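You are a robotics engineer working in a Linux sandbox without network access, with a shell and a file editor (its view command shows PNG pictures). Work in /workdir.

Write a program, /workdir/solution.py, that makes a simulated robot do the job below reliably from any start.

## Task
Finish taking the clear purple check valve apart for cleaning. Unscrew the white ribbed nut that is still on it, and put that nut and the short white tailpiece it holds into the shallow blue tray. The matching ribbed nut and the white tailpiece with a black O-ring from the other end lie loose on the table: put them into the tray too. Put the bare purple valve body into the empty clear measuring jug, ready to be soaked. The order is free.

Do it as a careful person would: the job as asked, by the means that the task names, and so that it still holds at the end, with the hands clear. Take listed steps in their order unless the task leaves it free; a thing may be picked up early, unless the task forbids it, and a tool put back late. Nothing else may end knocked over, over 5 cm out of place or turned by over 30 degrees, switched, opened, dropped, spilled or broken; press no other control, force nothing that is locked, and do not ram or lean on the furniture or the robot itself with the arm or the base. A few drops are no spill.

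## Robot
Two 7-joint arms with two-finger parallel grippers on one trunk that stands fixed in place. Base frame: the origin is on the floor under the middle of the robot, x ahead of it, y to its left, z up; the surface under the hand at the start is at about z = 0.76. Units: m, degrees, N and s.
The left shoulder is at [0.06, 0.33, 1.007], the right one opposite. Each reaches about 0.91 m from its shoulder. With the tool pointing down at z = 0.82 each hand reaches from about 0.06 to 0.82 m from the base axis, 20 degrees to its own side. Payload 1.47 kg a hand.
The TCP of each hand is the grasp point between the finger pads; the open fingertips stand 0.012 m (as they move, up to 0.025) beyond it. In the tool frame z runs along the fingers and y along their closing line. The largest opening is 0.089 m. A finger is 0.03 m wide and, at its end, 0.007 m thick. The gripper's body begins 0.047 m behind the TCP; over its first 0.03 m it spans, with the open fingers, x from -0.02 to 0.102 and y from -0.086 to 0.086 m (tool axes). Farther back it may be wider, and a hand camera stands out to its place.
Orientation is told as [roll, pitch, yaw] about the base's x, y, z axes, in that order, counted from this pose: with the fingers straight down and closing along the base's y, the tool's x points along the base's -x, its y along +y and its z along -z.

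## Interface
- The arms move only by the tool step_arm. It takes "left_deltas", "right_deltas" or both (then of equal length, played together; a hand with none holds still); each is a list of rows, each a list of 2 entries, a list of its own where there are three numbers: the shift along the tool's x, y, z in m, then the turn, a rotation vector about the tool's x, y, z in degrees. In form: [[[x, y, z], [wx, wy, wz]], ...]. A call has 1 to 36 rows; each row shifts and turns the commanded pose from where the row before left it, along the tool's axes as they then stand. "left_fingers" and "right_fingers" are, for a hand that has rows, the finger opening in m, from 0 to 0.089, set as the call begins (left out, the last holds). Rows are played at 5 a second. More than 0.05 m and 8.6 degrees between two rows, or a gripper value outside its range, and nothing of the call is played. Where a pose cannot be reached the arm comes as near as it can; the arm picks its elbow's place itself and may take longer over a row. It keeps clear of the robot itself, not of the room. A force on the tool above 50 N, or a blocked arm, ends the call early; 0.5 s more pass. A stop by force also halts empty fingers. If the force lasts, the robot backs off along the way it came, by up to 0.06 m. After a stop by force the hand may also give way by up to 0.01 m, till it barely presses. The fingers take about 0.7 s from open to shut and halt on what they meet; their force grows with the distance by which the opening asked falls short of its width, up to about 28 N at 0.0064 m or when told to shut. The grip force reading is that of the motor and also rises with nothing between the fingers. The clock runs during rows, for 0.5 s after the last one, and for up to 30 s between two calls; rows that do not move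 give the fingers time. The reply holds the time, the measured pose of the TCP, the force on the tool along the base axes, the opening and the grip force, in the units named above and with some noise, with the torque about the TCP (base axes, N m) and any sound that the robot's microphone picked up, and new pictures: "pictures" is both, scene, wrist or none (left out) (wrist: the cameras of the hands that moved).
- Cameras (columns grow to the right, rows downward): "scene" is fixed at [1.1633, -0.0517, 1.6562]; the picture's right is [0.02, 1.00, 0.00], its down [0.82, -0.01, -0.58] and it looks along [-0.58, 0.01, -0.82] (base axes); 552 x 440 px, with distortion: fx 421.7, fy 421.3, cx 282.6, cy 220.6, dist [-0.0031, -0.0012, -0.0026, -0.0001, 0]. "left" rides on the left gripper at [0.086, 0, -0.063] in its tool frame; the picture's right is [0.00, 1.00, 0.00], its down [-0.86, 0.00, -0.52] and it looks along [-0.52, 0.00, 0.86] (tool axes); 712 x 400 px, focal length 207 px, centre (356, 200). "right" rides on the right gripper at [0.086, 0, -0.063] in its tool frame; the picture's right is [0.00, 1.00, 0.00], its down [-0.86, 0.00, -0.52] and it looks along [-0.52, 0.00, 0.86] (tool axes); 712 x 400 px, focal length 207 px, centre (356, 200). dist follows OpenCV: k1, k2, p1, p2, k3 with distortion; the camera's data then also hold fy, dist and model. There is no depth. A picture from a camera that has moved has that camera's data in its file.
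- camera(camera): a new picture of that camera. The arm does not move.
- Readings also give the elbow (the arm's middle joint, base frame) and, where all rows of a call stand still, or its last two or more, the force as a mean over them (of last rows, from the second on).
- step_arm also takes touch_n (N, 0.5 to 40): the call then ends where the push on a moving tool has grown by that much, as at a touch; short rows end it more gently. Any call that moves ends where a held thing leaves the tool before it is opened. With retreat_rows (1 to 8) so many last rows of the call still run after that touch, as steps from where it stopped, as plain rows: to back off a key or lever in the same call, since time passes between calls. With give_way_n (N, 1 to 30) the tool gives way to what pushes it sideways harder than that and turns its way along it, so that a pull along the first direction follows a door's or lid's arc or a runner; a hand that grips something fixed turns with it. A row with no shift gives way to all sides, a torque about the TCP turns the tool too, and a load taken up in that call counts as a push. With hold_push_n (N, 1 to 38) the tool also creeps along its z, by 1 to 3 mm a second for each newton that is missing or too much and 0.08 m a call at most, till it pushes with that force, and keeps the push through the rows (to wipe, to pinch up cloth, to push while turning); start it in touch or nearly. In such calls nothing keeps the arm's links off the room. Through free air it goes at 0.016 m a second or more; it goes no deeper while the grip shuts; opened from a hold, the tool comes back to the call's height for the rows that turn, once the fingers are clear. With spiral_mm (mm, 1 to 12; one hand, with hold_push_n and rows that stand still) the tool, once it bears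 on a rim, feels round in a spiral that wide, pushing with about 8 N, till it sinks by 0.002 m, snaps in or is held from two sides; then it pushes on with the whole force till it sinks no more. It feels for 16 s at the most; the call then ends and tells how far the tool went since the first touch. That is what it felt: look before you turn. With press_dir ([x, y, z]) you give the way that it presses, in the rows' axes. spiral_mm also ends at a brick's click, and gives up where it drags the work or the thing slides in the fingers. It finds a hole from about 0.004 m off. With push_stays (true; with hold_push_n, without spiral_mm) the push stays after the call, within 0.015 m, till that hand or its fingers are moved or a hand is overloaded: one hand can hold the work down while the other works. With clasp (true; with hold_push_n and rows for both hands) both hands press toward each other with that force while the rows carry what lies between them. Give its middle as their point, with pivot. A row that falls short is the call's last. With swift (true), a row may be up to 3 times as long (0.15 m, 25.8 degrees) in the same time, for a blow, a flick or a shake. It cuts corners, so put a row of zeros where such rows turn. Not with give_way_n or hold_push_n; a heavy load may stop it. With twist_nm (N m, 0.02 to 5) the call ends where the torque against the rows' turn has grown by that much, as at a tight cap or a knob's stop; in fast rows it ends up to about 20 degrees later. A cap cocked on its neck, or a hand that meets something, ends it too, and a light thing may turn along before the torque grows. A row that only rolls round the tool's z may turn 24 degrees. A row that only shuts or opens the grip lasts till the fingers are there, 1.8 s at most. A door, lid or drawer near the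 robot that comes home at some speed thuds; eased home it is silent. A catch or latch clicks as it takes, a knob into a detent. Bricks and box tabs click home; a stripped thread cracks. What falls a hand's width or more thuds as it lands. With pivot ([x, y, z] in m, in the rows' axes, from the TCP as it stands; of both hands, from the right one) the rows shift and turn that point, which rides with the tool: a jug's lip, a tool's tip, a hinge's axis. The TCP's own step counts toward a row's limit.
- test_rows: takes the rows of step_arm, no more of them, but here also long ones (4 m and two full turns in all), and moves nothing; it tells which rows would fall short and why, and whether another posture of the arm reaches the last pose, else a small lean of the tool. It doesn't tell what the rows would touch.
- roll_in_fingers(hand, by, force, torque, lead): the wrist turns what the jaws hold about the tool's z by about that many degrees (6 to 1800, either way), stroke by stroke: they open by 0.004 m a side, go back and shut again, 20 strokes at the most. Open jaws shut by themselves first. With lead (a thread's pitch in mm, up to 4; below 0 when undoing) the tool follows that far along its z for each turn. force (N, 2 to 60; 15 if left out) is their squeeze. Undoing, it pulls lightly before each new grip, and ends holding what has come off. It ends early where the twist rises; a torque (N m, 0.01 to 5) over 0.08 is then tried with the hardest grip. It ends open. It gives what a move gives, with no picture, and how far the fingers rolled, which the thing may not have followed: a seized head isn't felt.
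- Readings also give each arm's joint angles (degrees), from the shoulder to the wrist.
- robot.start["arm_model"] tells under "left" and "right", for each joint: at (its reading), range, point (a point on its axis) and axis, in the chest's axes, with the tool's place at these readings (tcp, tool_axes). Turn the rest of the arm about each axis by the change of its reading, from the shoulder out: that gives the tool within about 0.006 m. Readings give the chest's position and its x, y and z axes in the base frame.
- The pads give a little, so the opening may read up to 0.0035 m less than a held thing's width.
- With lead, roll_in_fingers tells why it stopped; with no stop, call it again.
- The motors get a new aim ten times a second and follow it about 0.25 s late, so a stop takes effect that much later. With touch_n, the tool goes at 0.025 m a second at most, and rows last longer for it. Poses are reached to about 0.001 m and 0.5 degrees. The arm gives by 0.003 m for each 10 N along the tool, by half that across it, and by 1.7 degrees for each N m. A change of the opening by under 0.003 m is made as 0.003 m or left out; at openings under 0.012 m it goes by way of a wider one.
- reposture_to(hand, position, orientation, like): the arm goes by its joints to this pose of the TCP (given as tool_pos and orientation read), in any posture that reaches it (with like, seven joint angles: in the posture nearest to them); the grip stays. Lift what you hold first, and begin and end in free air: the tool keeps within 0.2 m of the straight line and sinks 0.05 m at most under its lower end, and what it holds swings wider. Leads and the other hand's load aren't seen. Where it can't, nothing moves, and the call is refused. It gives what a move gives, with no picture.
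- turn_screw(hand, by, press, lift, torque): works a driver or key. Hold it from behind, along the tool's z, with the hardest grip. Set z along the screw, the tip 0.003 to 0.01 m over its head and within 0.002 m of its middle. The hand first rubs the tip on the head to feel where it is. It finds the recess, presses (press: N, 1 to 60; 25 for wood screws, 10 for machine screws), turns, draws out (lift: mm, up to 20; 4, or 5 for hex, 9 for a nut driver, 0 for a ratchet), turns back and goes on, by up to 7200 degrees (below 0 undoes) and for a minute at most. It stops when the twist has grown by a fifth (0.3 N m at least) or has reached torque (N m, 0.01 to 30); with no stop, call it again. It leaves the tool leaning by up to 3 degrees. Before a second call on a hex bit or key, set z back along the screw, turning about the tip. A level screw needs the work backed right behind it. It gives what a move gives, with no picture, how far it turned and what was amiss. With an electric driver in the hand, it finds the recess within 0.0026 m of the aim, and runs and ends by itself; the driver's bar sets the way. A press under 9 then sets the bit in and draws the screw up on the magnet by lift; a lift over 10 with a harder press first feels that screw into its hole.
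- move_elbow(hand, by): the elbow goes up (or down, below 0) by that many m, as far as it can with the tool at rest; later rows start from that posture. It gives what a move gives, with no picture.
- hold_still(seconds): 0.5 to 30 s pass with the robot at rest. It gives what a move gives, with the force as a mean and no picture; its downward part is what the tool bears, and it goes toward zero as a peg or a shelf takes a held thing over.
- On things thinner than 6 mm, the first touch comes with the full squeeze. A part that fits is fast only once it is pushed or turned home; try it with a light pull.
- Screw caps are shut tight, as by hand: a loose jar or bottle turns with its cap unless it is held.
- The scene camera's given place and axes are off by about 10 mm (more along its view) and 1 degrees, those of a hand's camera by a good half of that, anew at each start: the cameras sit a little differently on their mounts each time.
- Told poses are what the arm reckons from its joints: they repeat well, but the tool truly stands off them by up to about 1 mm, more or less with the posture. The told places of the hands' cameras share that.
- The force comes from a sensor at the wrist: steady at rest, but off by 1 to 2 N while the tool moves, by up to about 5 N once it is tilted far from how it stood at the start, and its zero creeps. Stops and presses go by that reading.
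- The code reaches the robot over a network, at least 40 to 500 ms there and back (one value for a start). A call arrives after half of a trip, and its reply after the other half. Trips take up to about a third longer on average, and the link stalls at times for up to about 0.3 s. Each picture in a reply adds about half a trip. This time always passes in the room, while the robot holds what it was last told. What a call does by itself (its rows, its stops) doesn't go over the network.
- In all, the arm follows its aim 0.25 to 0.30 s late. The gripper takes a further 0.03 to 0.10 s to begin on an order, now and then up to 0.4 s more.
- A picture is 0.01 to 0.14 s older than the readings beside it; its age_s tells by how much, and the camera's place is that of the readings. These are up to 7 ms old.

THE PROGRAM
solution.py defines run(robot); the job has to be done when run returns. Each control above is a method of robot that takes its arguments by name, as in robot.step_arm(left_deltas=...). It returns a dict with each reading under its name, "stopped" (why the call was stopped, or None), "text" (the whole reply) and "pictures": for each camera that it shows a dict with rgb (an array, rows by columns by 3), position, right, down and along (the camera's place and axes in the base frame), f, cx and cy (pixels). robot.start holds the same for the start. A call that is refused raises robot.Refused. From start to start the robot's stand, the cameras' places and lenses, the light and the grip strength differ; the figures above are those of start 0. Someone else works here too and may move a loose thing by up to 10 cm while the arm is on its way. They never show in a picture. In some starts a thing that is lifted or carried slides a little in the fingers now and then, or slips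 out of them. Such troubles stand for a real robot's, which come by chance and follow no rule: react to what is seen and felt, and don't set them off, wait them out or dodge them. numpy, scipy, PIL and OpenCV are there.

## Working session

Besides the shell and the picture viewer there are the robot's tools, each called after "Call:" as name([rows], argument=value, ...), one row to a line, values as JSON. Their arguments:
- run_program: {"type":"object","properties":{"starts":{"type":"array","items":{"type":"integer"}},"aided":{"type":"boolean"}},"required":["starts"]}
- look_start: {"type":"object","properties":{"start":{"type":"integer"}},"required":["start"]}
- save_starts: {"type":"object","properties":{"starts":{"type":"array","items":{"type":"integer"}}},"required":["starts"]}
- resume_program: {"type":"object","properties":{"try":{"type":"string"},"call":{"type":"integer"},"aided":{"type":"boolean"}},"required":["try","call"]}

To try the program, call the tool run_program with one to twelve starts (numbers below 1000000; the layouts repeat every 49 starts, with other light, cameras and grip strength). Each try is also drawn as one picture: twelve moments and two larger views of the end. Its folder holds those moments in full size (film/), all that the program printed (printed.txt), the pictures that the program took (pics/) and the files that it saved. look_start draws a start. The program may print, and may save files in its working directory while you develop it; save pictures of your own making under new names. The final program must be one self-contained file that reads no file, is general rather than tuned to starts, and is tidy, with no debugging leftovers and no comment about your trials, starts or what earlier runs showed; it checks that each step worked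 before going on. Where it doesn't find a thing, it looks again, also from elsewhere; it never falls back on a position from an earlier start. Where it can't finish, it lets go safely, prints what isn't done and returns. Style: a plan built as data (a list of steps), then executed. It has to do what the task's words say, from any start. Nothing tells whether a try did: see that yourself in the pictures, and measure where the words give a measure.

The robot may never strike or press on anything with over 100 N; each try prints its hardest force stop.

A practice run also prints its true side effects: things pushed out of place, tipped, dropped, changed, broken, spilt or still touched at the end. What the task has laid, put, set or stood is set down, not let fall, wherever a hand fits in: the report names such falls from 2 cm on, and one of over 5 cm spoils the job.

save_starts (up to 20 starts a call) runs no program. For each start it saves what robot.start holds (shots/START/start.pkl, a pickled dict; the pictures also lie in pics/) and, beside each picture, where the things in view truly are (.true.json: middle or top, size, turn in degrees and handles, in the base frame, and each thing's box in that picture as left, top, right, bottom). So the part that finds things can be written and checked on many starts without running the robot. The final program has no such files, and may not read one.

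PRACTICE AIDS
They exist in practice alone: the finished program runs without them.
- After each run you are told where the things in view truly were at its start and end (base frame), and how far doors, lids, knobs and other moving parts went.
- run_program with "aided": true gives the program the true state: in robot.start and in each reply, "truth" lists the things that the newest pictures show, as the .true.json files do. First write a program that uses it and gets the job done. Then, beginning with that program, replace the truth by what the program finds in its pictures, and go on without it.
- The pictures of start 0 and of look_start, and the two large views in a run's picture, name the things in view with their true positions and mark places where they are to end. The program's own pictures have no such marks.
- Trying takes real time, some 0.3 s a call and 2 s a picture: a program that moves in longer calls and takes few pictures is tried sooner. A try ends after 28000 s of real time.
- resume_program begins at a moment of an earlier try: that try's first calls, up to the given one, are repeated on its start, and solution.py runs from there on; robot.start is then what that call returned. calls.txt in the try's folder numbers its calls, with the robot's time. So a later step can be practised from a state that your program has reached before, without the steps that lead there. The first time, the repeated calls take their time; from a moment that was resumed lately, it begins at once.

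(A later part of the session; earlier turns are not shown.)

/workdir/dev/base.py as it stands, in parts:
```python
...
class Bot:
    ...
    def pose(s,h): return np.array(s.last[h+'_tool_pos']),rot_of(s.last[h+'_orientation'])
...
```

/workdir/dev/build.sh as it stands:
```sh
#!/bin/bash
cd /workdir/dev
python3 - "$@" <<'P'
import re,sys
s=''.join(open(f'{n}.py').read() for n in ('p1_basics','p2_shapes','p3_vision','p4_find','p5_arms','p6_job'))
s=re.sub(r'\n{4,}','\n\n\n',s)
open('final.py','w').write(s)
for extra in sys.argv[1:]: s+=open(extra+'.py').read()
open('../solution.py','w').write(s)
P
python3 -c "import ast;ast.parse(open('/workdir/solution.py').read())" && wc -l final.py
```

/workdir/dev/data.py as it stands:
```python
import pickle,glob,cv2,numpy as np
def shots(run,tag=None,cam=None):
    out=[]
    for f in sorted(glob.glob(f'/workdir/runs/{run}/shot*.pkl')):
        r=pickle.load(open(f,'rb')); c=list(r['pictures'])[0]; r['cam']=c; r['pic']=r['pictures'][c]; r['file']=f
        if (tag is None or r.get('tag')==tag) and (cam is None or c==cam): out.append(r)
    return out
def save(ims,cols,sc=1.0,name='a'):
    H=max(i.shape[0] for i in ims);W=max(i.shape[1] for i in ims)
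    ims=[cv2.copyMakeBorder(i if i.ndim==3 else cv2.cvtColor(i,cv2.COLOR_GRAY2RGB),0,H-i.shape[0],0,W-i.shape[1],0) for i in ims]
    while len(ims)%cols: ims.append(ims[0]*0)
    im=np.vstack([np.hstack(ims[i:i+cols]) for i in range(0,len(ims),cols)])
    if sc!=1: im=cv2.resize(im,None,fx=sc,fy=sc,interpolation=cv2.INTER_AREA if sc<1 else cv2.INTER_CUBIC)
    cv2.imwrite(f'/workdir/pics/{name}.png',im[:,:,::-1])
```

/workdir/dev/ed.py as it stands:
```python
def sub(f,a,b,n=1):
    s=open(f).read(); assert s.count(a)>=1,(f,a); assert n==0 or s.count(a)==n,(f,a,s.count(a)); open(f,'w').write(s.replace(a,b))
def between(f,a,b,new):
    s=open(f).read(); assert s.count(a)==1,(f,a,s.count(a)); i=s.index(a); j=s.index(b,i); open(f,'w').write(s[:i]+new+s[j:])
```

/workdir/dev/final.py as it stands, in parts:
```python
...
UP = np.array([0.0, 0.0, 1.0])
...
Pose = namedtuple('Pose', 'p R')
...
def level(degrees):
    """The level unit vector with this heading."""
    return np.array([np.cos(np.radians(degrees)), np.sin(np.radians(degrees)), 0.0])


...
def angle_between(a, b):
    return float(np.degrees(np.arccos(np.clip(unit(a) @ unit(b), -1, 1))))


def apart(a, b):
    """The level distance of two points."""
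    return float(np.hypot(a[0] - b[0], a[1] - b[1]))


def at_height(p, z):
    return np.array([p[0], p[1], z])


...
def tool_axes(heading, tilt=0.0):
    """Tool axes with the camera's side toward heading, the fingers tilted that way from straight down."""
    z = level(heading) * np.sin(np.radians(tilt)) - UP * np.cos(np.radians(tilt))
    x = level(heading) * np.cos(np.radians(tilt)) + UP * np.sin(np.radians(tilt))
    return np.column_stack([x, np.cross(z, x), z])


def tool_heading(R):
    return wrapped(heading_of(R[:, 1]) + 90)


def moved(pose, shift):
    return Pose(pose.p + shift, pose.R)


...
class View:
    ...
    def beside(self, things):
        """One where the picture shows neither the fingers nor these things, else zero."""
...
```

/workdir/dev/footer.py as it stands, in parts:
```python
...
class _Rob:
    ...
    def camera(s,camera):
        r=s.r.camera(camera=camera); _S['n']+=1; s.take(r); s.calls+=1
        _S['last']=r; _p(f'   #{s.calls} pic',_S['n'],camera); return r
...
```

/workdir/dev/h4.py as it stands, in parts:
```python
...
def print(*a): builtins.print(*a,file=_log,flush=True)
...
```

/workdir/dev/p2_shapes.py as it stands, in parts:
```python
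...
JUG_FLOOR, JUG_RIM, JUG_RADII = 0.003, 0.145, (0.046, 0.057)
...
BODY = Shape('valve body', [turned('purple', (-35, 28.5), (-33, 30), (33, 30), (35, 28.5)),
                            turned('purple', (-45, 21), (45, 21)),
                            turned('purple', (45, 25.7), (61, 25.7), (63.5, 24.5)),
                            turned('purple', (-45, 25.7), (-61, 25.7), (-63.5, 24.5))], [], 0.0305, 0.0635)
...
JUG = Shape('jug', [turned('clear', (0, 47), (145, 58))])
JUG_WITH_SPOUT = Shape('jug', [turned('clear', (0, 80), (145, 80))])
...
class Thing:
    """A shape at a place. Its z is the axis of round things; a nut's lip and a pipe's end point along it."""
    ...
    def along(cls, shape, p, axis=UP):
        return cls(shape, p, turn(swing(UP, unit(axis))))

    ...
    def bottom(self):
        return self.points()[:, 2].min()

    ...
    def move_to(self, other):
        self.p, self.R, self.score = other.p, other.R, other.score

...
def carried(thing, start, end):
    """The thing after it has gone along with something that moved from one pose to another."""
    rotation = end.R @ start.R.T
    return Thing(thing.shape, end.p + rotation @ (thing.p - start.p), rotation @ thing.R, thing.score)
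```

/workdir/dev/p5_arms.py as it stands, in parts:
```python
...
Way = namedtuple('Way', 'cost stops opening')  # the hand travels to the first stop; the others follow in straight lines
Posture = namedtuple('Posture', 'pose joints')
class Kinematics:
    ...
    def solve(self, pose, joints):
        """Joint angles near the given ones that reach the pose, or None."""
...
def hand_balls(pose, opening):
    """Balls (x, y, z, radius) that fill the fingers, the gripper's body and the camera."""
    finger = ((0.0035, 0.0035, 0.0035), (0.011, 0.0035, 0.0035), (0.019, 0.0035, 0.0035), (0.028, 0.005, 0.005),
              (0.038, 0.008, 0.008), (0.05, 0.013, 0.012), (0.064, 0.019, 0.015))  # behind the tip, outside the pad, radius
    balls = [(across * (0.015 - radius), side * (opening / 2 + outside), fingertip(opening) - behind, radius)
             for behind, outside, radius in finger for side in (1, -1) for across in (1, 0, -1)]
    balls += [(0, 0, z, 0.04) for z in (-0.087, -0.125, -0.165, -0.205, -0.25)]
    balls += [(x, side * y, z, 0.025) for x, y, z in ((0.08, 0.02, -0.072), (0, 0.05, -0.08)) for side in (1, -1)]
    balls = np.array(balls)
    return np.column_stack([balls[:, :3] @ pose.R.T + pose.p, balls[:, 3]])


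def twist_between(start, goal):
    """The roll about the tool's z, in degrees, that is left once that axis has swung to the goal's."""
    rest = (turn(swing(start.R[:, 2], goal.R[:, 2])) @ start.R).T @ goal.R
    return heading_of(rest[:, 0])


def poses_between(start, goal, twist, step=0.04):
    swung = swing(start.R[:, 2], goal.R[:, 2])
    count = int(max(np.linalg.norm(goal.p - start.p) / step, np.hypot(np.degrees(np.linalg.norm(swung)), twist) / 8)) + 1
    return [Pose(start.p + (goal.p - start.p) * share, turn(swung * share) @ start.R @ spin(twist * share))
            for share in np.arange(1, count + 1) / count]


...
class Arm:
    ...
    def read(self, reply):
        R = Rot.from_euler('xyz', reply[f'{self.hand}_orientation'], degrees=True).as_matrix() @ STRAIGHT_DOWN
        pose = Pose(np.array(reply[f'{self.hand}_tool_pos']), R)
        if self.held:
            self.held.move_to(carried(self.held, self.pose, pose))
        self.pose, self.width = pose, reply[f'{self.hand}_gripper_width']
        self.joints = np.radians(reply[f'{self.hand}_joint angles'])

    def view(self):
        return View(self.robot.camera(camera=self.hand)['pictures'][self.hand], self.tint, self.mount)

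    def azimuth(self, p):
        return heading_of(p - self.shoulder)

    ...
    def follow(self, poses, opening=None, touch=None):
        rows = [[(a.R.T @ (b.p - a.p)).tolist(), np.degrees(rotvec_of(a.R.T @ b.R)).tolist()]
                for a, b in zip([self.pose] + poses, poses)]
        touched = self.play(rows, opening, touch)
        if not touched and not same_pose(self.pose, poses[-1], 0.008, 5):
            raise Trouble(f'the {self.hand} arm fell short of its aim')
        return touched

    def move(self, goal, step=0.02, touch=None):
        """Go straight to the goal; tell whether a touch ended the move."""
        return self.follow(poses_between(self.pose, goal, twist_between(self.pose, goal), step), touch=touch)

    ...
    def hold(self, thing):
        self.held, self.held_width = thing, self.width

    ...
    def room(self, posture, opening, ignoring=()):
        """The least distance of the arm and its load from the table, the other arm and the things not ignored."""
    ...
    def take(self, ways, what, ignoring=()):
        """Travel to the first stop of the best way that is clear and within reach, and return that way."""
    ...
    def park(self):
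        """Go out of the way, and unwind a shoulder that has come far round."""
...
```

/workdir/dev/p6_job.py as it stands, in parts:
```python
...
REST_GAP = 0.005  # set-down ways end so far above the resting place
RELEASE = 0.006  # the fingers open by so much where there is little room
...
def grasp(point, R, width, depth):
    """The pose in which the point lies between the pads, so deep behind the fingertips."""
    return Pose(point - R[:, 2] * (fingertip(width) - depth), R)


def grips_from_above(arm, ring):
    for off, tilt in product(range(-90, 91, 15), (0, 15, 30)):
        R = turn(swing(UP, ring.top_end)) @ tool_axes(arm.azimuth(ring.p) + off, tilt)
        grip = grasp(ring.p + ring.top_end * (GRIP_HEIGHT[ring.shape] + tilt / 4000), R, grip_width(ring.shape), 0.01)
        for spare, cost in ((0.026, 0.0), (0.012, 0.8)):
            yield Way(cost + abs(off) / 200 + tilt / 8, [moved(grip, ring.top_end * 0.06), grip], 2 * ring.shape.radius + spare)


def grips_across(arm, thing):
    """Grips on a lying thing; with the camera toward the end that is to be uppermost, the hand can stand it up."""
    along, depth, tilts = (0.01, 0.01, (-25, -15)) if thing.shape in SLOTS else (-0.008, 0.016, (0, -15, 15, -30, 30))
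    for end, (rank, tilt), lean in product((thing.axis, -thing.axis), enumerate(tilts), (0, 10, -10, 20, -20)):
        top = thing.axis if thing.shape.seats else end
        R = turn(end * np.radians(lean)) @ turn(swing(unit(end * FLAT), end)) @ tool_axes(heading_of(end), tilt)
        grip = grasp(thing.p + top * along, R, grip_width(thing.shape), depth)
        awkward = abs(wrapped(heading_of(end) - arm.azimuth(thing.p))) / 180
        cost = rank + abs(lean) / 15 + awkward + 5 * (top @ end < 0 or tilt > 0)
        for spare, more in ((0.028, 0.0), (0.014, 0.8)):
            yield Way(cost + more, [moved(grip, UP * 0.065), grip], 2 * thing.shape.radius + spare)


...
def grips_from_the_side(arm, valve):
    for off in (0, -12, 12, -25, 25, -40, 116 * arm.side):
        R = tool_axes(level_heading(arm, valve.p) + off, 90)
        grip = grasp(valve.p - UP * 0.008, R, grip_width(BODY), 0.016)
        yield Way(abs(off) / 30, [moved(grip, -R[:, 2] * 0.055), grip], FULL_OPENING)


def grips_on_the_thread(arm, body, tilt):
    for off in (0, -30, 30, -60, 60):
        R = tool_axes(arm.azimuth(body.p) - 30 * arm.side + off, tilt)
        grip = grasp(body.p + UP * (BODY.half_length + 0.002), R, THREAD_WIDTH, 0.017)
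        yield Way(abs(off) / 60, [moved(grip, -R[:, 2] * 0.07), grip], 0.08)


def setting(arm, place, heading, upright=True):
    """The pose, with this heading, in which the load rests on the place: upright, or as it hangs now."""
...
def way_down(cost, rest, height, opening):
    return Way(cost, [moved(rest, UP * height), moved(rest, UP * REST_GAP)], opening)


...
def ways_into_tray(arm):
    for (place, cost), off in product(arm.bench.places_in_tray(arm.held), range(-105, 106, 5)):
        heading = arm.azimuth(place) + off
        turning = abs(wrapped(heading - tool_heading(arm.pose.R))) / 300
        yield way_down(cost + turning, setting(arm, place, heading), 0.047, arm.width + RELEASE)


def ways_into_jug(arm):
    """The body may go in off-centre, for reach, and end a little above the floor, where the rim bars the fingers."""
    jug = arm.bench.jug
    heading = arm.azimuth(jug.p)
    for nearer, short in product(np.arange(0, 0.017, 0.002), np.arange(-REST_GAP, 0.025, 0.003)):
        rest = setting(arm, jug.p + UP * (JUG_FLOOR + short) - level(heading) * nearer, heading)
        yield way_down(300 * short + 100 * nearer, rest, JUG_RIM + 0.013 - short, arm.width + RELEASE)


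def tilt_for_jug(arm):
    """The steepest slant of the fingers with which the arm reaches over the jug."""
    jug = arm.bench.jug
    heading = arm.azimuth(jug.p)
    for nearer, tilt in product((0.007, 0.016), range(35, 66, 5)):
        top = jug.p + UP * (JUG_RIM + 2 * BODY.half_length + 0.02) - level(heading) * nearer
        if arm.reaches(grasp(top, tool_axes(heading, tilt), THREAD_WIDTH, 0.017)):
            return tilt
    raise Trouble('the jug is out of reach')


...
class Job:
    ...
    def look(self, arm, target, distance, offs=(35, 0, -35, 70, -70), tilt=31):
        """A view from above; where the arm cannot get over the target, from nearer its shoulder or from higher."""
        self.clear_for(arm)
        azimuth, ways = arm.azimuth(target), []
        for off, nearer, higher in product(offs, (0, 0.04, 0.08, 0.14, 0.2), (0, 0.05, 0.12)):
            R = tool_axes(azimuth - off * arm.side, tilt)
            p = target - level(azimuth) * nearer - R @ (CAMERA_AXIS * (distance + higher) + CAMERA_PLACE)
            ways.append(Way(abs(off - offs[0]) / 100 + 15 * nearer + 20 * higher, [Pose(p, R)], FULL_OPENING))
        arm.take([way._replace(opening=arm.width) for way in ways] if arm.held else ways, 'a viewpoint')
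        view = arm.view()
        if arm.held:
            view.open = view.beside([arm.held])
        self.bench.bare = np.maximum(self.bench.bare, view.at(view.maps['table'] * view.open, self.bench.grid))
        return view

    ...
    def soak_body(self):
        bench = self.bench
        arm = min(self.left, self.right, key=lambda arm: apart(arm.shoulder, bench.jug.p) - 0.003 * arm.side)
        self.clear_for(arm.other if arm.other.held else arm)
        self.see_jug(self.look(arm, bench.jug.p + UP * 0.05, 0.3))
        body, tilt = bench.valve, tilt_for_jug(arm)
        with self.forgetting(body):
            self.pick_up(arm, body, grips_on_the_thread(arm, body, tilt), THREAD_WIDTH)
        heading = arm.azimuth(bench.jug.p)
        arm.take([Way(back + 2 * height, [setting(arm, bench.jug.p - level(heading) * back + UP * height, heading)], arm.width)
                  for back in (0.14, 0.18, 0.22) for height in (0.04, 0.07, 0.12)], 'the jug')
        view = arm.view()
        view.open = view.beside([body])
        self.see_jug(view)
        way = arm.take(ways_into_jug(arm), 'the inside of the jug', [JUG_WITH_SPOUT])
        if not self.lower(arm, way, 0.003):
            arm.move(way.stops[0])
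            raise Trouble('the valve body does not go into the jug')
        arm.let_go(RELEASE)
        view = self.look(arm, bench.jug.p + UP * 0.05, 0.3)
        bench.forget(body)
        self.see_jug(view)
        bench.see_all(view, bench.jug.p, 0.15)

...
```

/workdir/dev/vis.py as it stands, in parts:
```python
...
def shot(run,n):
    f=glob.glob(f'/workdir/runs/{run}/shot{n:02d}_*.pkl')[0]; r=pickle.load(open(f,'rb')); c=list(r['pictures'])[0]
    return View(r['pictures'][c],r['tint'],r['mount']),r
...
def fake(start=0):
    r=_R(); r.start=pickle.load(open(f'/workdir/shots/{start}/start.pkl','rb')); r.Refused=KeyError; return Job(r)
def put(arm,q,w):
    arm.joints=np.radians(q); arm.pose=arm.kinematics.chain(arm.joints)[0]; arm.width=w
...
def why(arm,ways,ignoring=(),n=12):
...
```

Call:
run_program(starts=[0,1,2,3,4], aided=true)

```text
start 0: the program ran to its end; ended at 454 s after 257 calls; force stops 0; side effects: none; picture: runs/014_start0/film.png
truly, at the start (base frame, m): clear check valve middle [0.674, 0.05, 0.791], turned -24.0 degrees; outlet tailpiece middle [0.641, -0.023, 0.791], turned 156.0 degrees; blue parts tray middle [0.59, -0.15, 0.77], turned -90.0 degrees; inlet tailpiece middle [0.5, 0.05, 0.776], turned -90.0 degrees; parts tray top [0.59, -0.15, 0.764], turned -90.0 degrees; inlet union nut middle [0.47, -0.05, 0.774], turned -90.0 degrees; measuring jug middle [0.915, 0.0, 0.832], turned 0.0 degrees; inlet o-ring middle [0.5, 0.05, 0.791], turned -90.0 degrees
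truly, at the end (base frame, m): clear check valve middle [0.501, 0.058, 0.823], turned -157.0 degrees; outlet tailpiece middle [0.618, -0.098, 0.78], turned 94.0 degrees; blue parts tray middle [0.59, -0.15, 0.77], turned -90.0 degrees; inlet tailpiece middle [0.557, -0.207, 0.78], turned -92.0 degrees; parts tray top [0.59, -0.15, 0.764], turned -90.0 degrees; inlet union nut middle [0.613, -0.182, 0.778], turned -97.0 degrees; measuring jug middle [0.915, 0.0, 0.832], turned 0.0 degrees; inlet o-ring middle [0.557, -0.207, 0.795], turned -92.0 degrees
truly, parts that move: desk sign back leaf turns from -20 (shut) to 0 (open) degrees: 0 at the start, 0 to 0 on the way, 0 at the end; valve flap turns from 0 (shut) to 50 (open) degrees: -0 at the start, -0 to -0 on the way, -0 at the end
Trouble on the way to "the valve is held while its nut is on it": the fingers met something on the way to the valve
Trouble on the way to "the bare body is in the jug": the left arm has no clear way to the inside of the jug
Trouble on the way to "the bare body is in the jug": the left arm has no clear way to the inside of the jug
Trouble on the way to "the bare body is in the jug": the left arm has no clear way to the inside of the jug
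Trouble on the way to "the bare body is in the jug": the left arm has no clear way to the inside of the jug
Trouble on the way to "the bare body is in the jug": the left arm has no clear way to the inside of the jug
Trouble on the way to "the bare body is in the jug": the left arm has no clear way to the inside of the jug
Not done: the bare body is in the jug

start 1: the program ran to its end; ended at 652 s after 330 calls; force stops 0; side effects: none; picture: runs/014_start1/film.png
truly, at the start (base frame, m): clear check valve middle [0.674, 0.1, 0.791], turned -24.0 degrees; outlet tailpiece middle [0.641, 0.027, 0.791], turned 156.0 degrees; blue parts tray middle [0.59, -0.1, 0.77], turned -90.0 degrees; inlet tailpiece middle [0.5, 0.1, 0.776], turned -90.0 degrees; parts tray top [0.59, -0.1, 0.764], turned -90.0 degrees; inlet union nut middle [0.47, 0.0, 0.774], turned -90.0 degrees; measuring jug middle [0.915, 0.05, 0.832], turned 0.0 degrees; inlet o-ring middle [0.5, 0.1, 0.791], turned -90.0 degrees
truly, at the end (base frame, m): clear check valve middle [0.9, 0.048, 0.827], turned 43.0 degrees; outlet tailpiece middle [0.708, -0.048, 0.78], turned 84.0 degrees; blue parts tray middle [0.682, -0.101, 0.77], turned -90.0 degrees; inlet tailpiece middle [0.648, -0.158, 0.78], turned -93.0 degrees; parts tray top [0.682, -0.101, 0.764], turned -90.0 degrees; inlet union nut middle [0.66, -0.082, 0.778], turned -101.0 degrees; measuring jug middle [0.914, 0.05, 0.832], turned 0.0 degrees; grey tailpiece middle [0.61, -0.54, 0.82], turned 90.0 degrees
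truly, parts that move: desk sign back leaf turns from -20 (shut) to 0 (open) degrees: 0 at the start, 0 to 0 on the way, 0 at the end; white ball valve handle turns from 90 (shut) to 0 (open) degrees: 0 at the start, 0 to 0 on the way, 0 at the end; valve flap turns from 0 (shut) to 50 (open) degrees: -0 at the start, -0 to -0 on the way, -0 at the end
Trouble on the way to "the left camera is calibrated": the views of the tray do not agree
Trouble on the way to "the nut is unscrewed and laid in the tray": the right arm has no clear way to a place in the tray
Trouble on the way to "every nut that is off the valve lies in the tray": the right arm has no clear way to a place in the tray
Trouble on the way to "every nut that is off the valve lies in the tray": the right arm has no clear way to a place in the tray
Trouble on the way to "every nut that is off the valve lies in the tray": the right arm has no clear way to a place in the tray
Trouble on the way to "every nut that is off the valve lies in the tray": the right arm has no clear way to a place in the tray
Trouble on the way to "every nut that is off the valve lies in the tray": the right arm has no clear way to a place in the tray
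Trouble on the way to "every nut that is off the valve lies in the tray": the right arm has no clear way to a place in the tray
Trouble on the way to "every nut that is off the valve lies in the tray": the right arm has no clear way to a place in the tray
Trouble on the way to "every nut that is off the valve lies in the tray": the right arm has no clear way to a place in the tray
Trouble on the way to "every nut that is off the valve lies in the tray": the right arm has no clear way to a place in the tray
Not done: every nut that is off the valve lies in the tray

start 2: the program ran to its end; ended at 292 s after 156 calls; force stops 0; side effects: none; picture: runs/014_start2/film.png
truly, at the start (base frame, m): clear check valve middle [0.624, 0.05, 0.791], turned -24.0 degrees; outlet tailpiece middle [0.591, -0.023, 0.791], turned 156.0 degrees; blue parts tray middle [0.54, -0.15, 0.77], turned -90.0 degrees; inlet tailpiece middle [0.45, 0.05, 0.776], turned -90.0 degrees; parts tray top [0.54, -0.15, 0.764], turned -90.0 degrees; inlet union nut middle [0.42, -0.05, 0.774], turned -90.0 degrees; measuring jug middle [0.865, 0.0, 0.832], turned 0.0 degrees; inlet o-ring middle [0.45, 0.05, 0.791], turned -90.0 degrees
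truly, at the end (base frame, m): clear check valve middle [0.85, -0.003, 0.827], turned 45.0 degrees; outlet tailpiece middle [0.569, -0.099, 0.78], turned 110.0 degrees; blue parts tray middle [0.54, -0.15, 0.77], turned -90.0 degrees; inlet tailpiece middle [0.508, -0.208, 0.78], turned -94.0 degrees; parts tray top [0.54, -0.15, 0.764], turned -90.0 degrees; inlet union nut middle [0.563, -0.183, 0.778], turned -102.0 degrees; measuring jug middle [0.865, 0.0, 0.832], turned 0.0 degrees; inlet o-ring middle [0.508, -0.208, 0.795], turned -94.0 degrees; grey tailpiece middle [0.56, -0.59, 0.82], turned 90.0 degrees; grey union nut middle [0.56, -0.59, 0.801], turned -90.0 degrees; grey pipe union middle [0.56, -0.59, 0.782], turned -90.0 degrees
truly, parts that move: desk sign back leaf turns from -20 (shut) to 0 (open) degrees: 0 at the start, 0 to 0 on the way, 0 at the end; valve flap turns from 0 (shut) to 50 (open) degrees: -0 at the start, -0 to -0 on the way, -0 at the end
Done.

start 3: the program ran to its end; ended at 311 s after 155 calls; force stops 0; side effects: none; picture: runs/014_start3/film.png
truly, at the start (base frame, m): clear check valve middle [0.624, 0.15, 0.791], turned -24.0 degrees; outlet tailpiece middle [0.591, 0.077, 0.791], turned 156.0 degrees; blue parts tray middle [0.54, -0.05, 0.77], turned -90.0 degrees; inlet tailpiece middle [0.45, 0.15, 0.776], turned -90.0 degrees; parts tray top [0.54, -0.05, 0.764], turned -90.0 degrees; inlet union nut middle [0.42, 0.05, 0.774], turned -90.0 degrees; measuring jug middle [0.865, 0.1, 0.832], turned 0.0 degrees; inlet o-ring middle [0.45, 0.15, 0.791], turned -90.0 degrees
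truly, at the end (base frame, m): clear check valve middle [0.853, 0.093, 0.827], turned 47.0 degrees; outlet tailpiece middle [0.569, 0.003, 0.78], turned 106.0 degrees; blue parts tray middle [0.54, -0.05, 0.77], turned -90.0 degrees; inlet tailpiece middle [0.509, -0.106, 0.78], turned -89.0 degrees; parts tray top [0.54, -0.05, 0.764], turned -90.0 degrees; inlet union nut middle [0.563, -0.08, 0.778], turned -116.0 degrees; measuring jug middle [0.865, 0.1, 0.832], turned 0.0 degrees; grey tailpiece middle [0.56, -0.49, 0.82], turned 90.0 degrees; grey union nut middle [0.56, -0.49, 0.801], turned -90.0 degrees; grey pipe union middle [0.56, -0.49, 0.782], turned -90.0 degrees
truly, parts that move: desk sign back leaf turns from -20 (shut) to 0 (open) degrees: 0 at the start, 0 to 0 on the way, 0 at the end; valve flap turns from 0 (shut) to 50 (open) degrees: -0 at the start, -0 to -0 on the way, -0 at the end
Done.

start 4: the program ran to its end; ended at 339 s after 155 calls; force stops 0; side effects: none; picture: runs/014_start4/film.png
truly, at the start (base frame, m): clear check valve middle [0.624, 0.1, 0.791], turned -24.0 degrees; outlet tailpiece middle [0.591, 0.027, 0.791], turned 156.0 degrees; blue parts tray middle [0.54, -0.1, 0.77], turned -90.0 degrees; inlet tailpiece middle [0.45, 0.1, 0.776], turned -90.0 degrees; parts tray top [0.54, -0.1, 0.764], turned -90.0 degrees; inlet union nut middle [0.42, 0.0, 0.774], turned -90.0 degrees; measuring jug middle [0.865, 0.05, 0.832], turned 0.0 degrees; inlet o-ring middle [0.45, 0.1, 0.791], turned -90.0 degrees; outlet union nut middle [0.599, 0.044, 0.791], turned -24.0 degrees
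truly, at the end (base frame, m): clear check valve middle [0.85, 0.047, 0.827], turned 40.0 degrees; outlet tailpiece middle [0.57, -0.047, 0.78], turned 107.0 degrees; blue parts tray middle [0.54, -0.1, 0.77], turned -90.0 degrees; inlet tailpiece middle [0.507, -0.158, 0.78], turned -92.0 degrees; parts tray top [0.54, -0.1, 0.764], turned -90.0 degrees; inlet union nut middle [0.562, -0.13, 0.778], turned -116.0 degrees; measuring jug middle [0.865, 0.05, 0.832], turned 0.0 degrees; grey tailpiece middle [0.56, -0.54, 0.82], turned 90.0 degrees; grey union nut middle [0.56, -0.54, 0.801], turned -90.0 degrees; grey pipe union middle [0.56, -0.54, 0.782], turned -90.0 degrees; inlet o-ring middle [0.507, -0.158, 0.795], turned -92.0 degrees
truly, parts that move: desk sign back leaf turns from -20 (shut) to 0 (open) degrees: 0 at the start, 0 to 0 on the way, 0 at the end; valve flap turns from 0 (shut) to 50 (open) degrees: -0 at the start, -0 to -0 on the way, -0 at the end
Done.
```

```bash
cd /workdir/runs; cat > ../dev/ctx.sh <<'E'
#!/bin/bash
# ctx.sh run pattern before after maxcount
grep -m ${5:-1} -B ${3:-12} -A ${4:-2} -- "$2" /workdir/runs/$1/log.txt | cut -c1-175
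E
chmod +x ../dev/ctx.sh; ../dev/ctx.sh 014_start0 "met something" 22 2; echo; ../dev/ctx.sh 014_start0 "inside of the jug" 22 0; echo ====; grep "moved blue\|moved meas" 014_start1/log.txt; ../dev/ctx.sh 014_start1 "no clear way" 3 0;  grep -A6 "see_tray" 014_start1/log.txt | sed -n 1,22p | cut -c1-120; grep "take a place" 014_start1/log.txt
```

```text
   take a free place cost 0.00 room 5.0
      moved clear check valve [0.674, 0.05, 0.791] -> [0.501, 0.059, 0.863] 2
      moved outlet tailpiece [0.641, -0.023, 0.791] -> [0.501, 0.056, 0.943] 178
      moved outlet union nut [0.649, -0.006, 0.791] -> [0.501, 0.057, 0.925] 2
   #62 pic 20 left
   see_load valve [0.501 0.059 0.863] tilt 1 s=0.59 ERR [-0.4 -0.4 0.3] (2) sup 0.59
   #63 t109.4 l n1 [0.4999 0.0648 0.8568] h-90 t91 F [4.4 -2.0 2.5] T [0.70 0.03 -0.65] w 0.0604 [-59 72 67 127 47 38 -143]  
   take a free place cost 0.00 room 5.0
   #64 t111.2 l n5 [0.4995 0.0645 0.8360] h-90 t91 F [4.3 -1.5 2.2] T [0.67 0.02 -0.63] w 0.0604 [-58 75 64 125 46 39 -144]  
   #65 t113.7 l n14 [0.4998 0.0650 0.8178] h-90 t91 F [4.4 -1.6 3.0] T [0.74 0.01 -0.66] w 0.0604 [-56 77 62 124 45 39 -145] STOP 
   #66 t115.1 l n1 [0.4998 0.0647 0.8183] h-90 t91 F [4.3 -1.5 4.4] T [0.64 0.02 -0.64] w 0.0888 [-56 77 63 124 45 39 -145]  
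   #67 t116.5 l n3 [0.4992 0.1199 0.8173] h-90 t91 F [4.3 -1.8 5.3] T [0.71 0.02 -0.64] w 0.0888 [-62 73 60 124 41 46 -142]  
STEP the valve is held while its nut is on it t=116.5 cpu=5
   #68 t117.4 l n1 [0.4992 0.1193 0.8151] h-89 t90 F [3.9 -1.0 6.0] T [0.86 0.09 -0.60] w 0.0888 [-62 73 60 124 41 45 -143]  
   take the valve cost 0.00 room 15.5
      moved clear check valve [0.501, 0.059, 0.863] -> [0.5, 0.061, 0.823] 0
      moved outlet tailpiece [0.501, 0.056, 0.943] -> [0.5, 0.061, 0.903] 180
      moved outlet union nut [0.501, 0.057, 0.925] -> [0.5, 0.061, 0.885] 0
   #69 pic 21 left
      refit valve [0.500 0.063 0.824] tilt 0 s=0.60 ERR [0.0 2.2 0.5] (0) by [0.3 3.3 0.0]
   #70 t118.5 l n1 [0.4994 0.1207 0.8157] h-89 t90 F [3.5 -2.9 7.8] T [0.96 0.15 -0.52] w 0.0888 [-62 73 60 124 41 46 -142]  
   #71 t120.0 l n11 [0.4999 0.1126 0.8151] h-90 t90 F [4.4 -1.2 4.9] T [0.70 0.04 -0.65] w 0.0888 [-61 73 60 124 41 45 -142] STOP 
TROUBLE Trouble('the fingers met something on the way to the valve')
   #72 t120.8 l n1 [0.4998 0.1125 0.8153] h-90 t90 F [4.3 -1.3 5.3] T [0.78 0.03 -0.64] w 0.0888 [-61 73 60 124 41 45 -142]  
   #73 t122.9 l n3 [0.4992 0.1670 0.8147] h-90 t90 F [3.3 -0.2 8.0] T [1.06 0.07 -0.52] w 0.0888 [-66 70 58 123 38 52 -140]  

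   #146 reposture right [-3 -44 -8 131 -6 93 -69] None
   #147 t272.6 l n5 [0.4996 0.1247 1.0117] h-90 t90 F [4.1 -1.3 4.6] T [0.66 0.03 -0.60] w 0.0888 [-4 12 -3 128 86 94 -140]  
   #148 t275.8 l n12 [0.7956 0.0499 1.0107] h-21 t31 F [2.1 0.3 -0.3] T [-0.06 0.26 -0.07] w 0.0888 [34 47 -24 56 23 49 -10]  
   #149 t276.6 l n1 [0.7941 0.0498 1.0120] h-21 t31 F [1.9 0.4 -0.2] T [-0.06 0.24 -0.08] w 0.0888 [34 46 -24 57 23 49 -10]  
   take a viewpoint cost 1.55 room 104.8
   #150 pic 32 left
      refit jug [0.902 -0.000 0.760] tilt 0 s=0.51 ERR [1.6 -0.1 0.0] (0) by [-5.9 -7.2 0.0]
   see_jug jug [0.902 -0.000 0.760] tilt 0 s=0.51 ERR [1.6 -0.1 0.0] (0)
   #151 t279.4 l n9 [0.4675 0.1183 0.9228] h-61 t65 F [4.0 -0.8 2.5] T [0.33 0.44 -0.43] w 0.0796 [11 -9 2 152 108 46 -140]  
   take the valve body cost 0.00 room 112.8
   #152 pic 33 left
      refit valve body [0.499 0.064 0.824] tilt 0 s=0.63 ERR [-1.5 1.1 1.2] (0) by [-1.5 4.0 0.0]
   #153 t280.5 l n1 [0.4672 0.1236 0.9222] h-62 t65 F [3.8 -0.8 2.4] T [0.32 0.42 -0.39] w 0.0796 [11 -9 1 152 106 47 -140]  
   #154 t284.1 l n15 [0.4969 0.0668 0.8903] h-62 t65 F [4.1 -0.7 2.5] T [0.32 0.45 -0.43] w 0.0796 [15 4 5 142 118 43 -147]  
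   #155 t285.9 l n1 [0.4969 0.0671 0.8905] h-62 t65 F [4.1 -0.7 2.6] T [0.32 0.46 -0.43] w 0.0516 [14 4 5 142 118 43 -147]  
   #156 t287.6 l n5 [0.4968 0.0674 0.9410] h-62 t65 F [4.4 -0.8 0.8] T [0.32 0.46 -0.47] w 0.0516 [15 -4 6 143 111 40 -137]  
   #157 t289.8 l n7 [0.7677 0.0526 0.9297] h-21 t64 F [3.7 0.5 -1.0] T [-0.01 0.34 -0.22] w 0.0516 [39 42 -19 80 152 5 -140]  
   take the jug cost 0.22 room 30.3
      moved clear check valve [0.501, 0.063, 0.823] -> [0.773, 0.051, 0.862] 0
   #158 pic 34 left
      refit jug [0.900 -0.002 0.760] tilt 0 s=0.45 ERR [0.1 -1.8 0.0] (0) by [-1.5 -1.7 0.0]
   see_jug jug [0.900 -0.002 0.760] tilt 0 s=0.46 ERR [0.2 -1.7 0.0] (0)
TROUBLE Trouble('the left arm has no clear way to the inside of the jug')
====
      moved blue parts tray [0.59, -0.1, 0.77] -> [0.681, -0.101, 0.77] 0
   #115 t260.4 r n11 [0.4994 0.0637 0.9151] h-168 t0 F [0.1 -0.1 -0.5] T [0.01 0.01 0.00] w 0.0612 [3 36 51 90 -30 68 -132]  
   #116 t261.5 r n1 [0.4993 0.0636 0.9148] h-168 t0 F [0.1 -0.1 -0.3] T [0.01 0.01 0.00] w 0.0612 [3 36 51 90 -30 68 -132]  
   #117 t263.4 r n5 [0.4987 0.0637 0.9610] h-168 t0 F [-0.1 -0.1 -0.3] T [0.01 -0.02 0.00] w 0.0612 [2 34 54 86 -28 75 -133]  
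TROUBLE Trouble('the right arm has no clear way to a place in the tray')
   see_tray 
        tray [0.680 -0.101 0.760] tilt 0 s=0.84 ERR [-0.9 0.5 0.0] (0)
        nut [0.465 0.005 0.774] tilt 0 s=0.85 ERR [-4.8 5.3 0.5] (0)
        tailpiece [0.646 -0.159 0.780] tilt 0 s=0.99 ERR [-0.8 0.5 0.0] (0)
STEP every nut that is off the valve lies in the tray t=105.4 cpu=4
   #49 t108.2 r n6 [0.4540 -0.0340 0.8765] h74 t31 F [-0.3 0.2 0.2] T [-0.04 -0.03 -0.02] w 0.0887 [-53 20 85 142 10 15 
   take a viewpoint cost 0.00 room 78.9
--
   see_tray 
        tray [0.680 -0.100 0.760] tilt 0 s=0.84 ERR [-0.7 0.6 0.0] (0)
        tailpiece [0.646 -0.158 0.780] tilt 0 s=0.99 ERR [-0.6 0.8 0.0] (0)
        nut [0.658 -0.082 0.778] tilt 0 s=1.00 ERR [-1.6 0.4 0.5] (0)
STEP the valve stands on its bare end t=133.8 cpu=5
   #65 t137.9 r n13 [0.3009 -0.3988 1.1008] h60 t0 F [-0.2 0.2 0.2] T [-0.03 -0.02 -0.01] w 0.0887 [-138 56 150 129 -25 
   take its parking place cost 0.00 room 328.0
--
   see_tray 
        tray [0.681 -0.100 0.760] tilt 0 s=0.83 ERR [-1.1 0.9 0.0] (0)
        nut [0.360 0.061 0.774] tilt 0 s=0.76 ERR [0.2 -0.9 0.5] (0)
        tailpiece [0.647 -0.158 0.780] tilt 0 s=0.99 ERR [-1.1 0.2 0.0] (0)
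        nut [0.659 -0.081 0.778] tilt 0 s=0.99 ERR [-0.9 0.9 0.5] (0)
        tailpiece [0.707 -0.046 0.780] tilt 0 s=0.98 ERR [-0.6 1.6 0.0] (180)
   take a place in the tray cost -1.49 room 3.4
   take a place in the tray cost -1.50 room 3.4
   take a place in the tray cost 0.59 room 4.9
   take a place in the tray cost 0.55 room 4.9
   take a place in the tray cost 0.56 room 4.7
   take a place in the tray cost 0.50 room 4.7
```

```bash
cd /workdir/dev; cat > x1.py <<'E'

def run(robot):
    job=Job(_Rob(robot)); L,R=job.left,job.right
    R.park()
    P=np.array([0.5,0.25,0.0])
    def go(arm,pose,op=None):
        arm.follow(poses_between(arm.pose,pose,twist_between(arm.pose,pose)),op)
    go(L,Pose(P+UP*0.95,tool_axes(-90,30)))
    for tilt in (90,86,82):
        go(L,Pose(P+UP*0.86,tool_axes(-90,tilt)),0.06); go(L,Pose(P+UP*0.835,tool_axes(-90,tilt)))
        t=L.move(Pose(P+UP*0.785,tool_axes(-90,tilt)),step=0.001,touch=2.5)
        print('table',tilt,t,L.pose.p,angle_between(L.pose.R[:,2],-UP))
        L.move(moved(L.pose,UP*0.02))
    A=np.array([0.5,0.22,0.0])
    for tilt,z in ((90,0.8155),(90,0.8235),(86,0.8155)):
        go(L,grasp(A+UP*(z+0.04),tool_axes(-90,tilt),0.061,0.016))
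        for op in (0.075,):
            S=Pose(A+UP*0.933-level(90)*0.03,tool_axes(0))
            go(R,moved(S,UP*0.1),op); go(R,S)
            t=R.move(moved(S,level(90)*0.07),step=0.001,touch=2.5)
            print('hands',tilt,z,op,t,R.pose.p-A,'model',R.room(Posture(R.pose,None),op))
            robot.camera(camera='scene')
            R.move(S); go(R,moved(S,UP*0.1))
E
./build.sh footer x1
```

```text
1481 final.py
```

Call:
run_program(starts=[0], aided=true)

```text
start 0: the program crashed; ended at 57 s after 19 calls; force stops 0; side effects: none; picture: runs/015_start0/film.png
truly, at the start (base frame, m): clear check valve middle [0.674, 0.05, 0.791], turned -24.0 degrees; outlet tailpiece middle [0.641, -0.023, 0.791], turned 156.0 degrees; blue parts tray middle [0.59, -0.15, 0.77], turned -90.0 degrees; inlet tailpiece middle [0.5, 0.05, 0.776], turned -90.0 degrees; parts tray top [0.59, -0.15, 0.764], turned -90.0 degrees; inlet union nut middle [0.47, -0.05, 0.774], turned -90.0 degrees; measuring jug middle [0.915, 0.0, 0.832], turned 0.0 degrees; inlet o-ring middle [0.5, 0.05, 0.791], turned -90.0 degrees
truly, at the end (base frame, m): clear check valve middle [0.674, 0.05, 0.791], turned -24.0 degrees; outlet tailpiece middle [0.641, -0.023, 0.791], turned 156.0 degrees; blue parts tray middle [0.59, -0.15, 0.77], turned -90.0 degrees; inlet tailpiece middle [0.5, 0.05, 0.776], turned -90.0 degrees; parts tray top [0.59, -0.15, 0.764], turned -90.0 degrees; inlet union nut middle [0.47, -0.05, 0.774], turned -90.0 degrees; measuring jug middle [0.915, 0.0, 0.832], turned 0.0 degrees; inlet o-ring middle [0.5, 0.05, 0.791], turned -90.0 degrees; outlet union nut middle [0.649, -0.006, 0.791], turned -24.0 degrees
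table 90 False [0.5001 0.2494 0.7845] 89.73941083796339
table 86 False [0.4997 0.2488 0.7841] 85.90030650768186
table 82 False [0.5    0.2524 0.7838] 81.80246462644782
Traceback (most recent call last):
  File "solution.py", line 1573, in run
    go(R,moved(S,UP*0.1),op); go(R,S)
    ~~^^^^^^^^^^^^^^^^^^^^^^
  File "solution.py", line 1561, in go
    arm.follow(poses_between(arm.pose,pose,twist_between(arm.pose,pose)),op)
    ~~~~~~~~~~^^^^^^^^^^^^^^^^^^^^^^^^^^^^^^^^^^^^^^^^^^^^^^^^^^^^^^^^^^^^^^
  File "solution.py", line 751, in follow
    raise Trouble(f'the {self.hand} arm fell short of its aim')
<run_path>.Trouble: the right arm fell short of its aim
```

```bash
cd /workdir/dev; sed -i 's/P=np.array(\[0.5,0.25,0.0\])/P=np.array([0.5,0.12,0.0])/; s/A=np.array(\[0.5,0.22,0.0\])/A=np.array([0.5,0.08,0.0])/; s/tool_axes(0))/tool_axes(0))/' x1.py; ./build.sh footer x1
```

```text
1481 final.py
```

Call:
run_program(starts=[0], aided=true)

```text
start 0: the program ran to its end; ended at 92 s after 38 calls; force stops 0; side effects: none; picture: runs/016_start0/film.png
truly, at the start (base frame, m): clear check valve middle [0.674, 0.05, 0.791], turned -24.0 degrees; outlet tailpiece middle [0.641, -0.023, 0.791], turned 156.0 degrees; blue parts tray middle [0.59, -0.15, 0.77], turned -90.0 degrees; inlet tailpiece middle [0.5, 0.05, 0.776], turned -90.0 degrees; parts tray top [0.59, -0.15, 0.764], turned -90.0 degrees; inlet union nut middle [0.47, -0.05, 0.774], turned -90.0 degrees; measuring jug middle [0.915, 0.0, 0.832], turned 0.0 degrees; inlet o-ring middle [0.5, 0.05, 0.791], turned -90.0 degrees
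truly, at the end (base frame, m): clear check valve middle [0.674, 0.05, 0.791], turned -24.0 degrees; outlet tailpiece middle [0.641, -0.023, 0.791], turned 156.0 degrees; blue parts tray middle [0.59, -0.15, 0.77], turned -90.0 degrees; inlet tailpiece middle [0.5, 0.05, 0.776], turned -90.0 degrees; parts tray top [0.59, -0.15, 0.764], turned -90.0 degrees; inlet union nut middle [0.47, -0.05, 0.774], turned -90.0 degrees; measuring jug middle [0.915, 0.0, 0.832], turned 0.0 degrees; inlet o-ring middle [0.5, 0.05, 0.791], turned -90.0 degrees; outlet union nut middle [0.649, -0.006, 0.791], turned -24.0 degrees; red desk sign middle [0.796, -0.179, 0.807], turned -106.0 degrees; desk sign back leaf middle [0.815, -0.185, 0.807], turned to 0.0 degrees (shut -20.0, open 0.0)
truly, parts that move: desk sign back leaf turns from -20 (shut) to 0 (open) degrees: 0 at the start, 0 to 0 on the way, 0 at the end
table 90 True [0.4999 0.1208 0.8147] 89.88171765679395
table 86 True [0.5004 0.1195 0.8086] 85.70000656159658
table 82 True [0.5004 0.1212 0.803 ] 82.00148395639877
hands 90 0.8155 0.075 True [-4.000e-04  2.060e-02  9.313e-01] model -0.010977185830983213
hands 90 0.8235 0.075 True [-9.000e-04  1.710e-02  9.337e-01] model -0.01066330970167615
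hands 86 0.8155 0.075 True [3.000e-04 1.300e-02 9.333e-01] model -0.010469023199500316
```

```bash
cd /workdir/dev; python3 - <<'E'
from ed import *
sub('p5_arms.py',"((0.08, 0.02, -0.072), (0, 0.05, -0.08))","((0.08, 0.02, -0.072), (0, 0.05, -0.08), (-0.03, 0.015, -0.095))")
f='p6_job.py'
sub(f,"(-0.008, 0.016, (0, -15, 15, -30, 30))","(0.0, 0.016, (0, -15, 15, -30, 30))")
sub(f,"grasp(valve.p - UP * 0.008, R,","grasp(valve.p, R,")
sub(f,"range(-105, 106, 5))","range(-180, 180, 5))")
sub(f,"product(range(-90, 91, 15), (0, 15, 30))","product(range(-180, 180, 15), (0, 15, 30))")
E
./build.sh footer; cat > t18.py <<'E'
exec(open('vis.py').read())
j=fake(0); b=j.bench; arm=j.left
put(j.right,[-3,-44,-8,131,-6,93,-69],0.089); put(arm,[39,42,-19,80,152,5,-140],0.0516)
b.jug=Thing.along(JUG,[0.9,0,0.76]); b.valve=Thing.along(BODY,[0.773,0.051,0.862]); arm.hold(b.valve)
print(arm.pose.p)
ways=list(ways_into_jug(arm)); why(arm,ways,[JUG_WITH_SPOUT],4)
w=[w for w in sorted(ways,key=lambda w:w.cost) if arm.room(Posture(w.stops[-1],None),w.opening,[JUG_WITH_SPOUT])>0.0005][0]
q=arm.joints
up=Pose(at_height(arm.pose.p,w.stops[0].p[2]),arm.pose.R)
for p in poses_between(arm.pose,up,0)+poses_between(up,w.stops[0],0)+poses_between(w.stops[0],w.stops[1],0):
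    q=arm.kinematics.solve(p,q); print(p.p,q is not None and np.degrees(q).round())
    if q is None: break
E
python3 t18.py
```

```text
1481 final.py
[0.767 0.053 0.928]
gap 0.012
90 ways; best room 0.011269656117539755 ok 32
4.43 h-21 room 3.3 first 16.0 reach False | None | None | None | None | None | None | None
4.66 h-21 room 3.2 first 16.0 reach False | None | None | None | None | None | None | None
4.80 h-21 room 6.3 first 16.0 reach False | None | None | None | None | None | None | None
4.86 h-21 room 3.2 first 16.0 reach False | None | None | None | None | None | None | None
[0.767 0.053 0.959] [  36.   39.  -14.   78.  147.    1. -138.]
[0.767 0.053 0.989] [  32.   37.   -7.   76.  141.   -4. -136.]
[0.767 0.053 1.02 ] [  25.   36.    3.   73.  134.   -9. -134.]
[0.767 0.053 1.051] [  16.   36.   17.   69.  129.  -17. -136.]
[0.799 0.04  1.051] [  12.   51.   35.   46.  124.  -28. -147.]
[0.831 0.028 1.051] False
```

```bash
cd /workdir/dev; python3 - <<'E'
from ed import *
f='p6_job.py'
between(f,"        heading = arm.azimuth(bench.jug.p)\n        arm.take([Way(back","        view = arm.view()\n        view.open = view.beside([body])","        arm.take(ways_before_jug(arm), 'the jug')\n")
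sub(f,"def ways_into_jug(arm):",'''def ways_before_jug(arm):
    """From here the camera sees the jug past the load; the hand is turned so that the wrist is not stretched."""
    jug = arm.bench.jug
    heading = arm.azimuth(jug.p)
    for back, height, off in product((0.14, 0.18, 0.22), (0.05, 0.08, 0.12), (25, 0)):
        place = jug.p - level(heading) * back + UP * height
        yield Way(back + 2 * height - off / 100, [setting(arm, place, heading - off * arm.side)], arm.width)


def ways_into_jug(arm):''')
between(f,"    for nearer, short in product(np.arange(0, 0.017","\n\n\ndef tilt_for_jug","""    for nearer, short, off in product(np.arange(0, 0.017, 0.002), np.arange(-REST_GAP, 0.025, 0.003), (0, 12)):
        rest = setting(arm, jug.p + UP * (JUG_FLOOR + short) - level(heading) * nearer, heading - off * arm.side)
        yield way_down(300 * short + 100 * nearer - off / 100, rest, JUG_RIM + 0.013 - short, arm.width + RELEASE)""")
E
./build.sh footer; cat > t18.py <<'E'
exec(open('vis.py').read())
for jug in ([0.9,0,0.76],[0.9,0.05,0.76],[0.85,0,0.76],[0.85,0.1,0.76],[0.8,0,0.76],[0.93,-0.03,0.76],[0.97,0.03,0.76],[1.0,0.0,0.76],[0.9,-0.1,0.76],[0.9,0.15,0.76]):
    j=fake(0); b=j.bench
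    put(j.right,[-3,-44,-8,131,-6,93,-69],0.089); put(j.left,[-4,12,-3,128,86,94,-140],0.089)
    b.jug=Thing.along(JUG,jug); b.valve=Thing.along(BODY,[0.5,0.06,0.8235]); b.stage=BODY
    arm=min(j.left,j.right,key=lambda arm: apart(arm.shoulder,b.jug.p)-0.003*arm.side)
    if arm is j.right: put(j.left,[-24,-44,5,131,3,93,-80],0.089)
    def follow(poses,opening=None,touch=None,arm=arm):
        q=arm.joints
        for p in poses: q=arm.kinematics.solve(p,q)
        if arm.held: arm.held.move_to(carried(arm.held,arm.pose,poses[-1]))
        arm.pose,arm.joints=poses[-1],q
    arm.follow=follow; arm.view=lambda:shot('014_start0',32)[0]
    out=f'{jug} {arm.hand}'
    try:
        j.look(arm,b.jug.p+UP*0.05,0.3); tilt=tilt_for_jug(arm); out+=f' tilt {tilt}'
        w=arm.take(grips_on_the_thread(arm,b.valve,tilt),'body',[b.valve]); arm.move(w.stops[-1]); arm.width=0.0515; arm.hold(b.valve); arm.move(moved(arm.pose,UP*0.05)); out+=f' {np.degrees(arm.joints[4:6]).round()}'
        arm.take(ways_before_jug(arm),'before'); out+=f' {np.degrees(arm.joints[4:6]).round()}'
        w=arm.take(ways_into_jug(arm),'into',[JUG_WITH_SPOUT]); out+=f' {np.degrees(arm.joints).round()} h{tool_heading(arm.pose.R):.0f}'
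        arm.move(w.stops[-1]); out+=f' bottom {b.valve.bottom()-0.763:.3f} off {apart(b.valve.p,b.jug.p):.3f}'
    except Trouble as e: out+=' '+str(e)
    print(out)
E
python3 t18.py
```

```text
1488 final.py
[0.9, 0, 0.76] left tilt 60 [106.  34.] [91. 22.] [ 30.  70. -33.  28.  43.  27. -14.] h-21 bottom 0.012 off 0.008
[0.9, 0.05, 0.76] left tilt 55 [98. 29.] [83. 23.] [ 26.  69. -34.  26.  40.  35. -11.] h-18 bottom 0.009 off 0.000
[0.85, 0, 0.76] left tilt 45 [74. 23.] [64. 26.] [ 32.  62. -32.  32.  35.  46. -10.] h-23 bottom 0.003 off 0.000
[0.85, 0.1, 0.76] left tilt 35 [46. 25.] [46. 32.] [ 24.  60. -30.  29.  29.  60.  -7.] h-16 bottom 0.000 off 0.002
[0.8, 0, 0.76] left tilt 35 [46. 25.] [44. 29.] [ 30.  53. -21.  40.  30.  57. -23.] h-36 bottom 0.000 off 0.000
[0.93, -0.03, 0.76] right the jug is out of reach
[0.97, 0.03, 0.76] left the jug is out of reach
[1.0, 0.0, 0.76] left the jug is out of reach
[0.9, -0.1, 0.76] right tilt 50 [69. 12.] [43. 11.] [18. 61. -9. 34. 11. 36. -4.] h15 bottom 0.006 off 0.000
[0.9, 0.15, 0.76] left tilt 45 [74. 23.] [66. 28.] [ 21.  64. -35.  29.  38.  47. -10.] h-12 bottom 0.003 off 0.002
```

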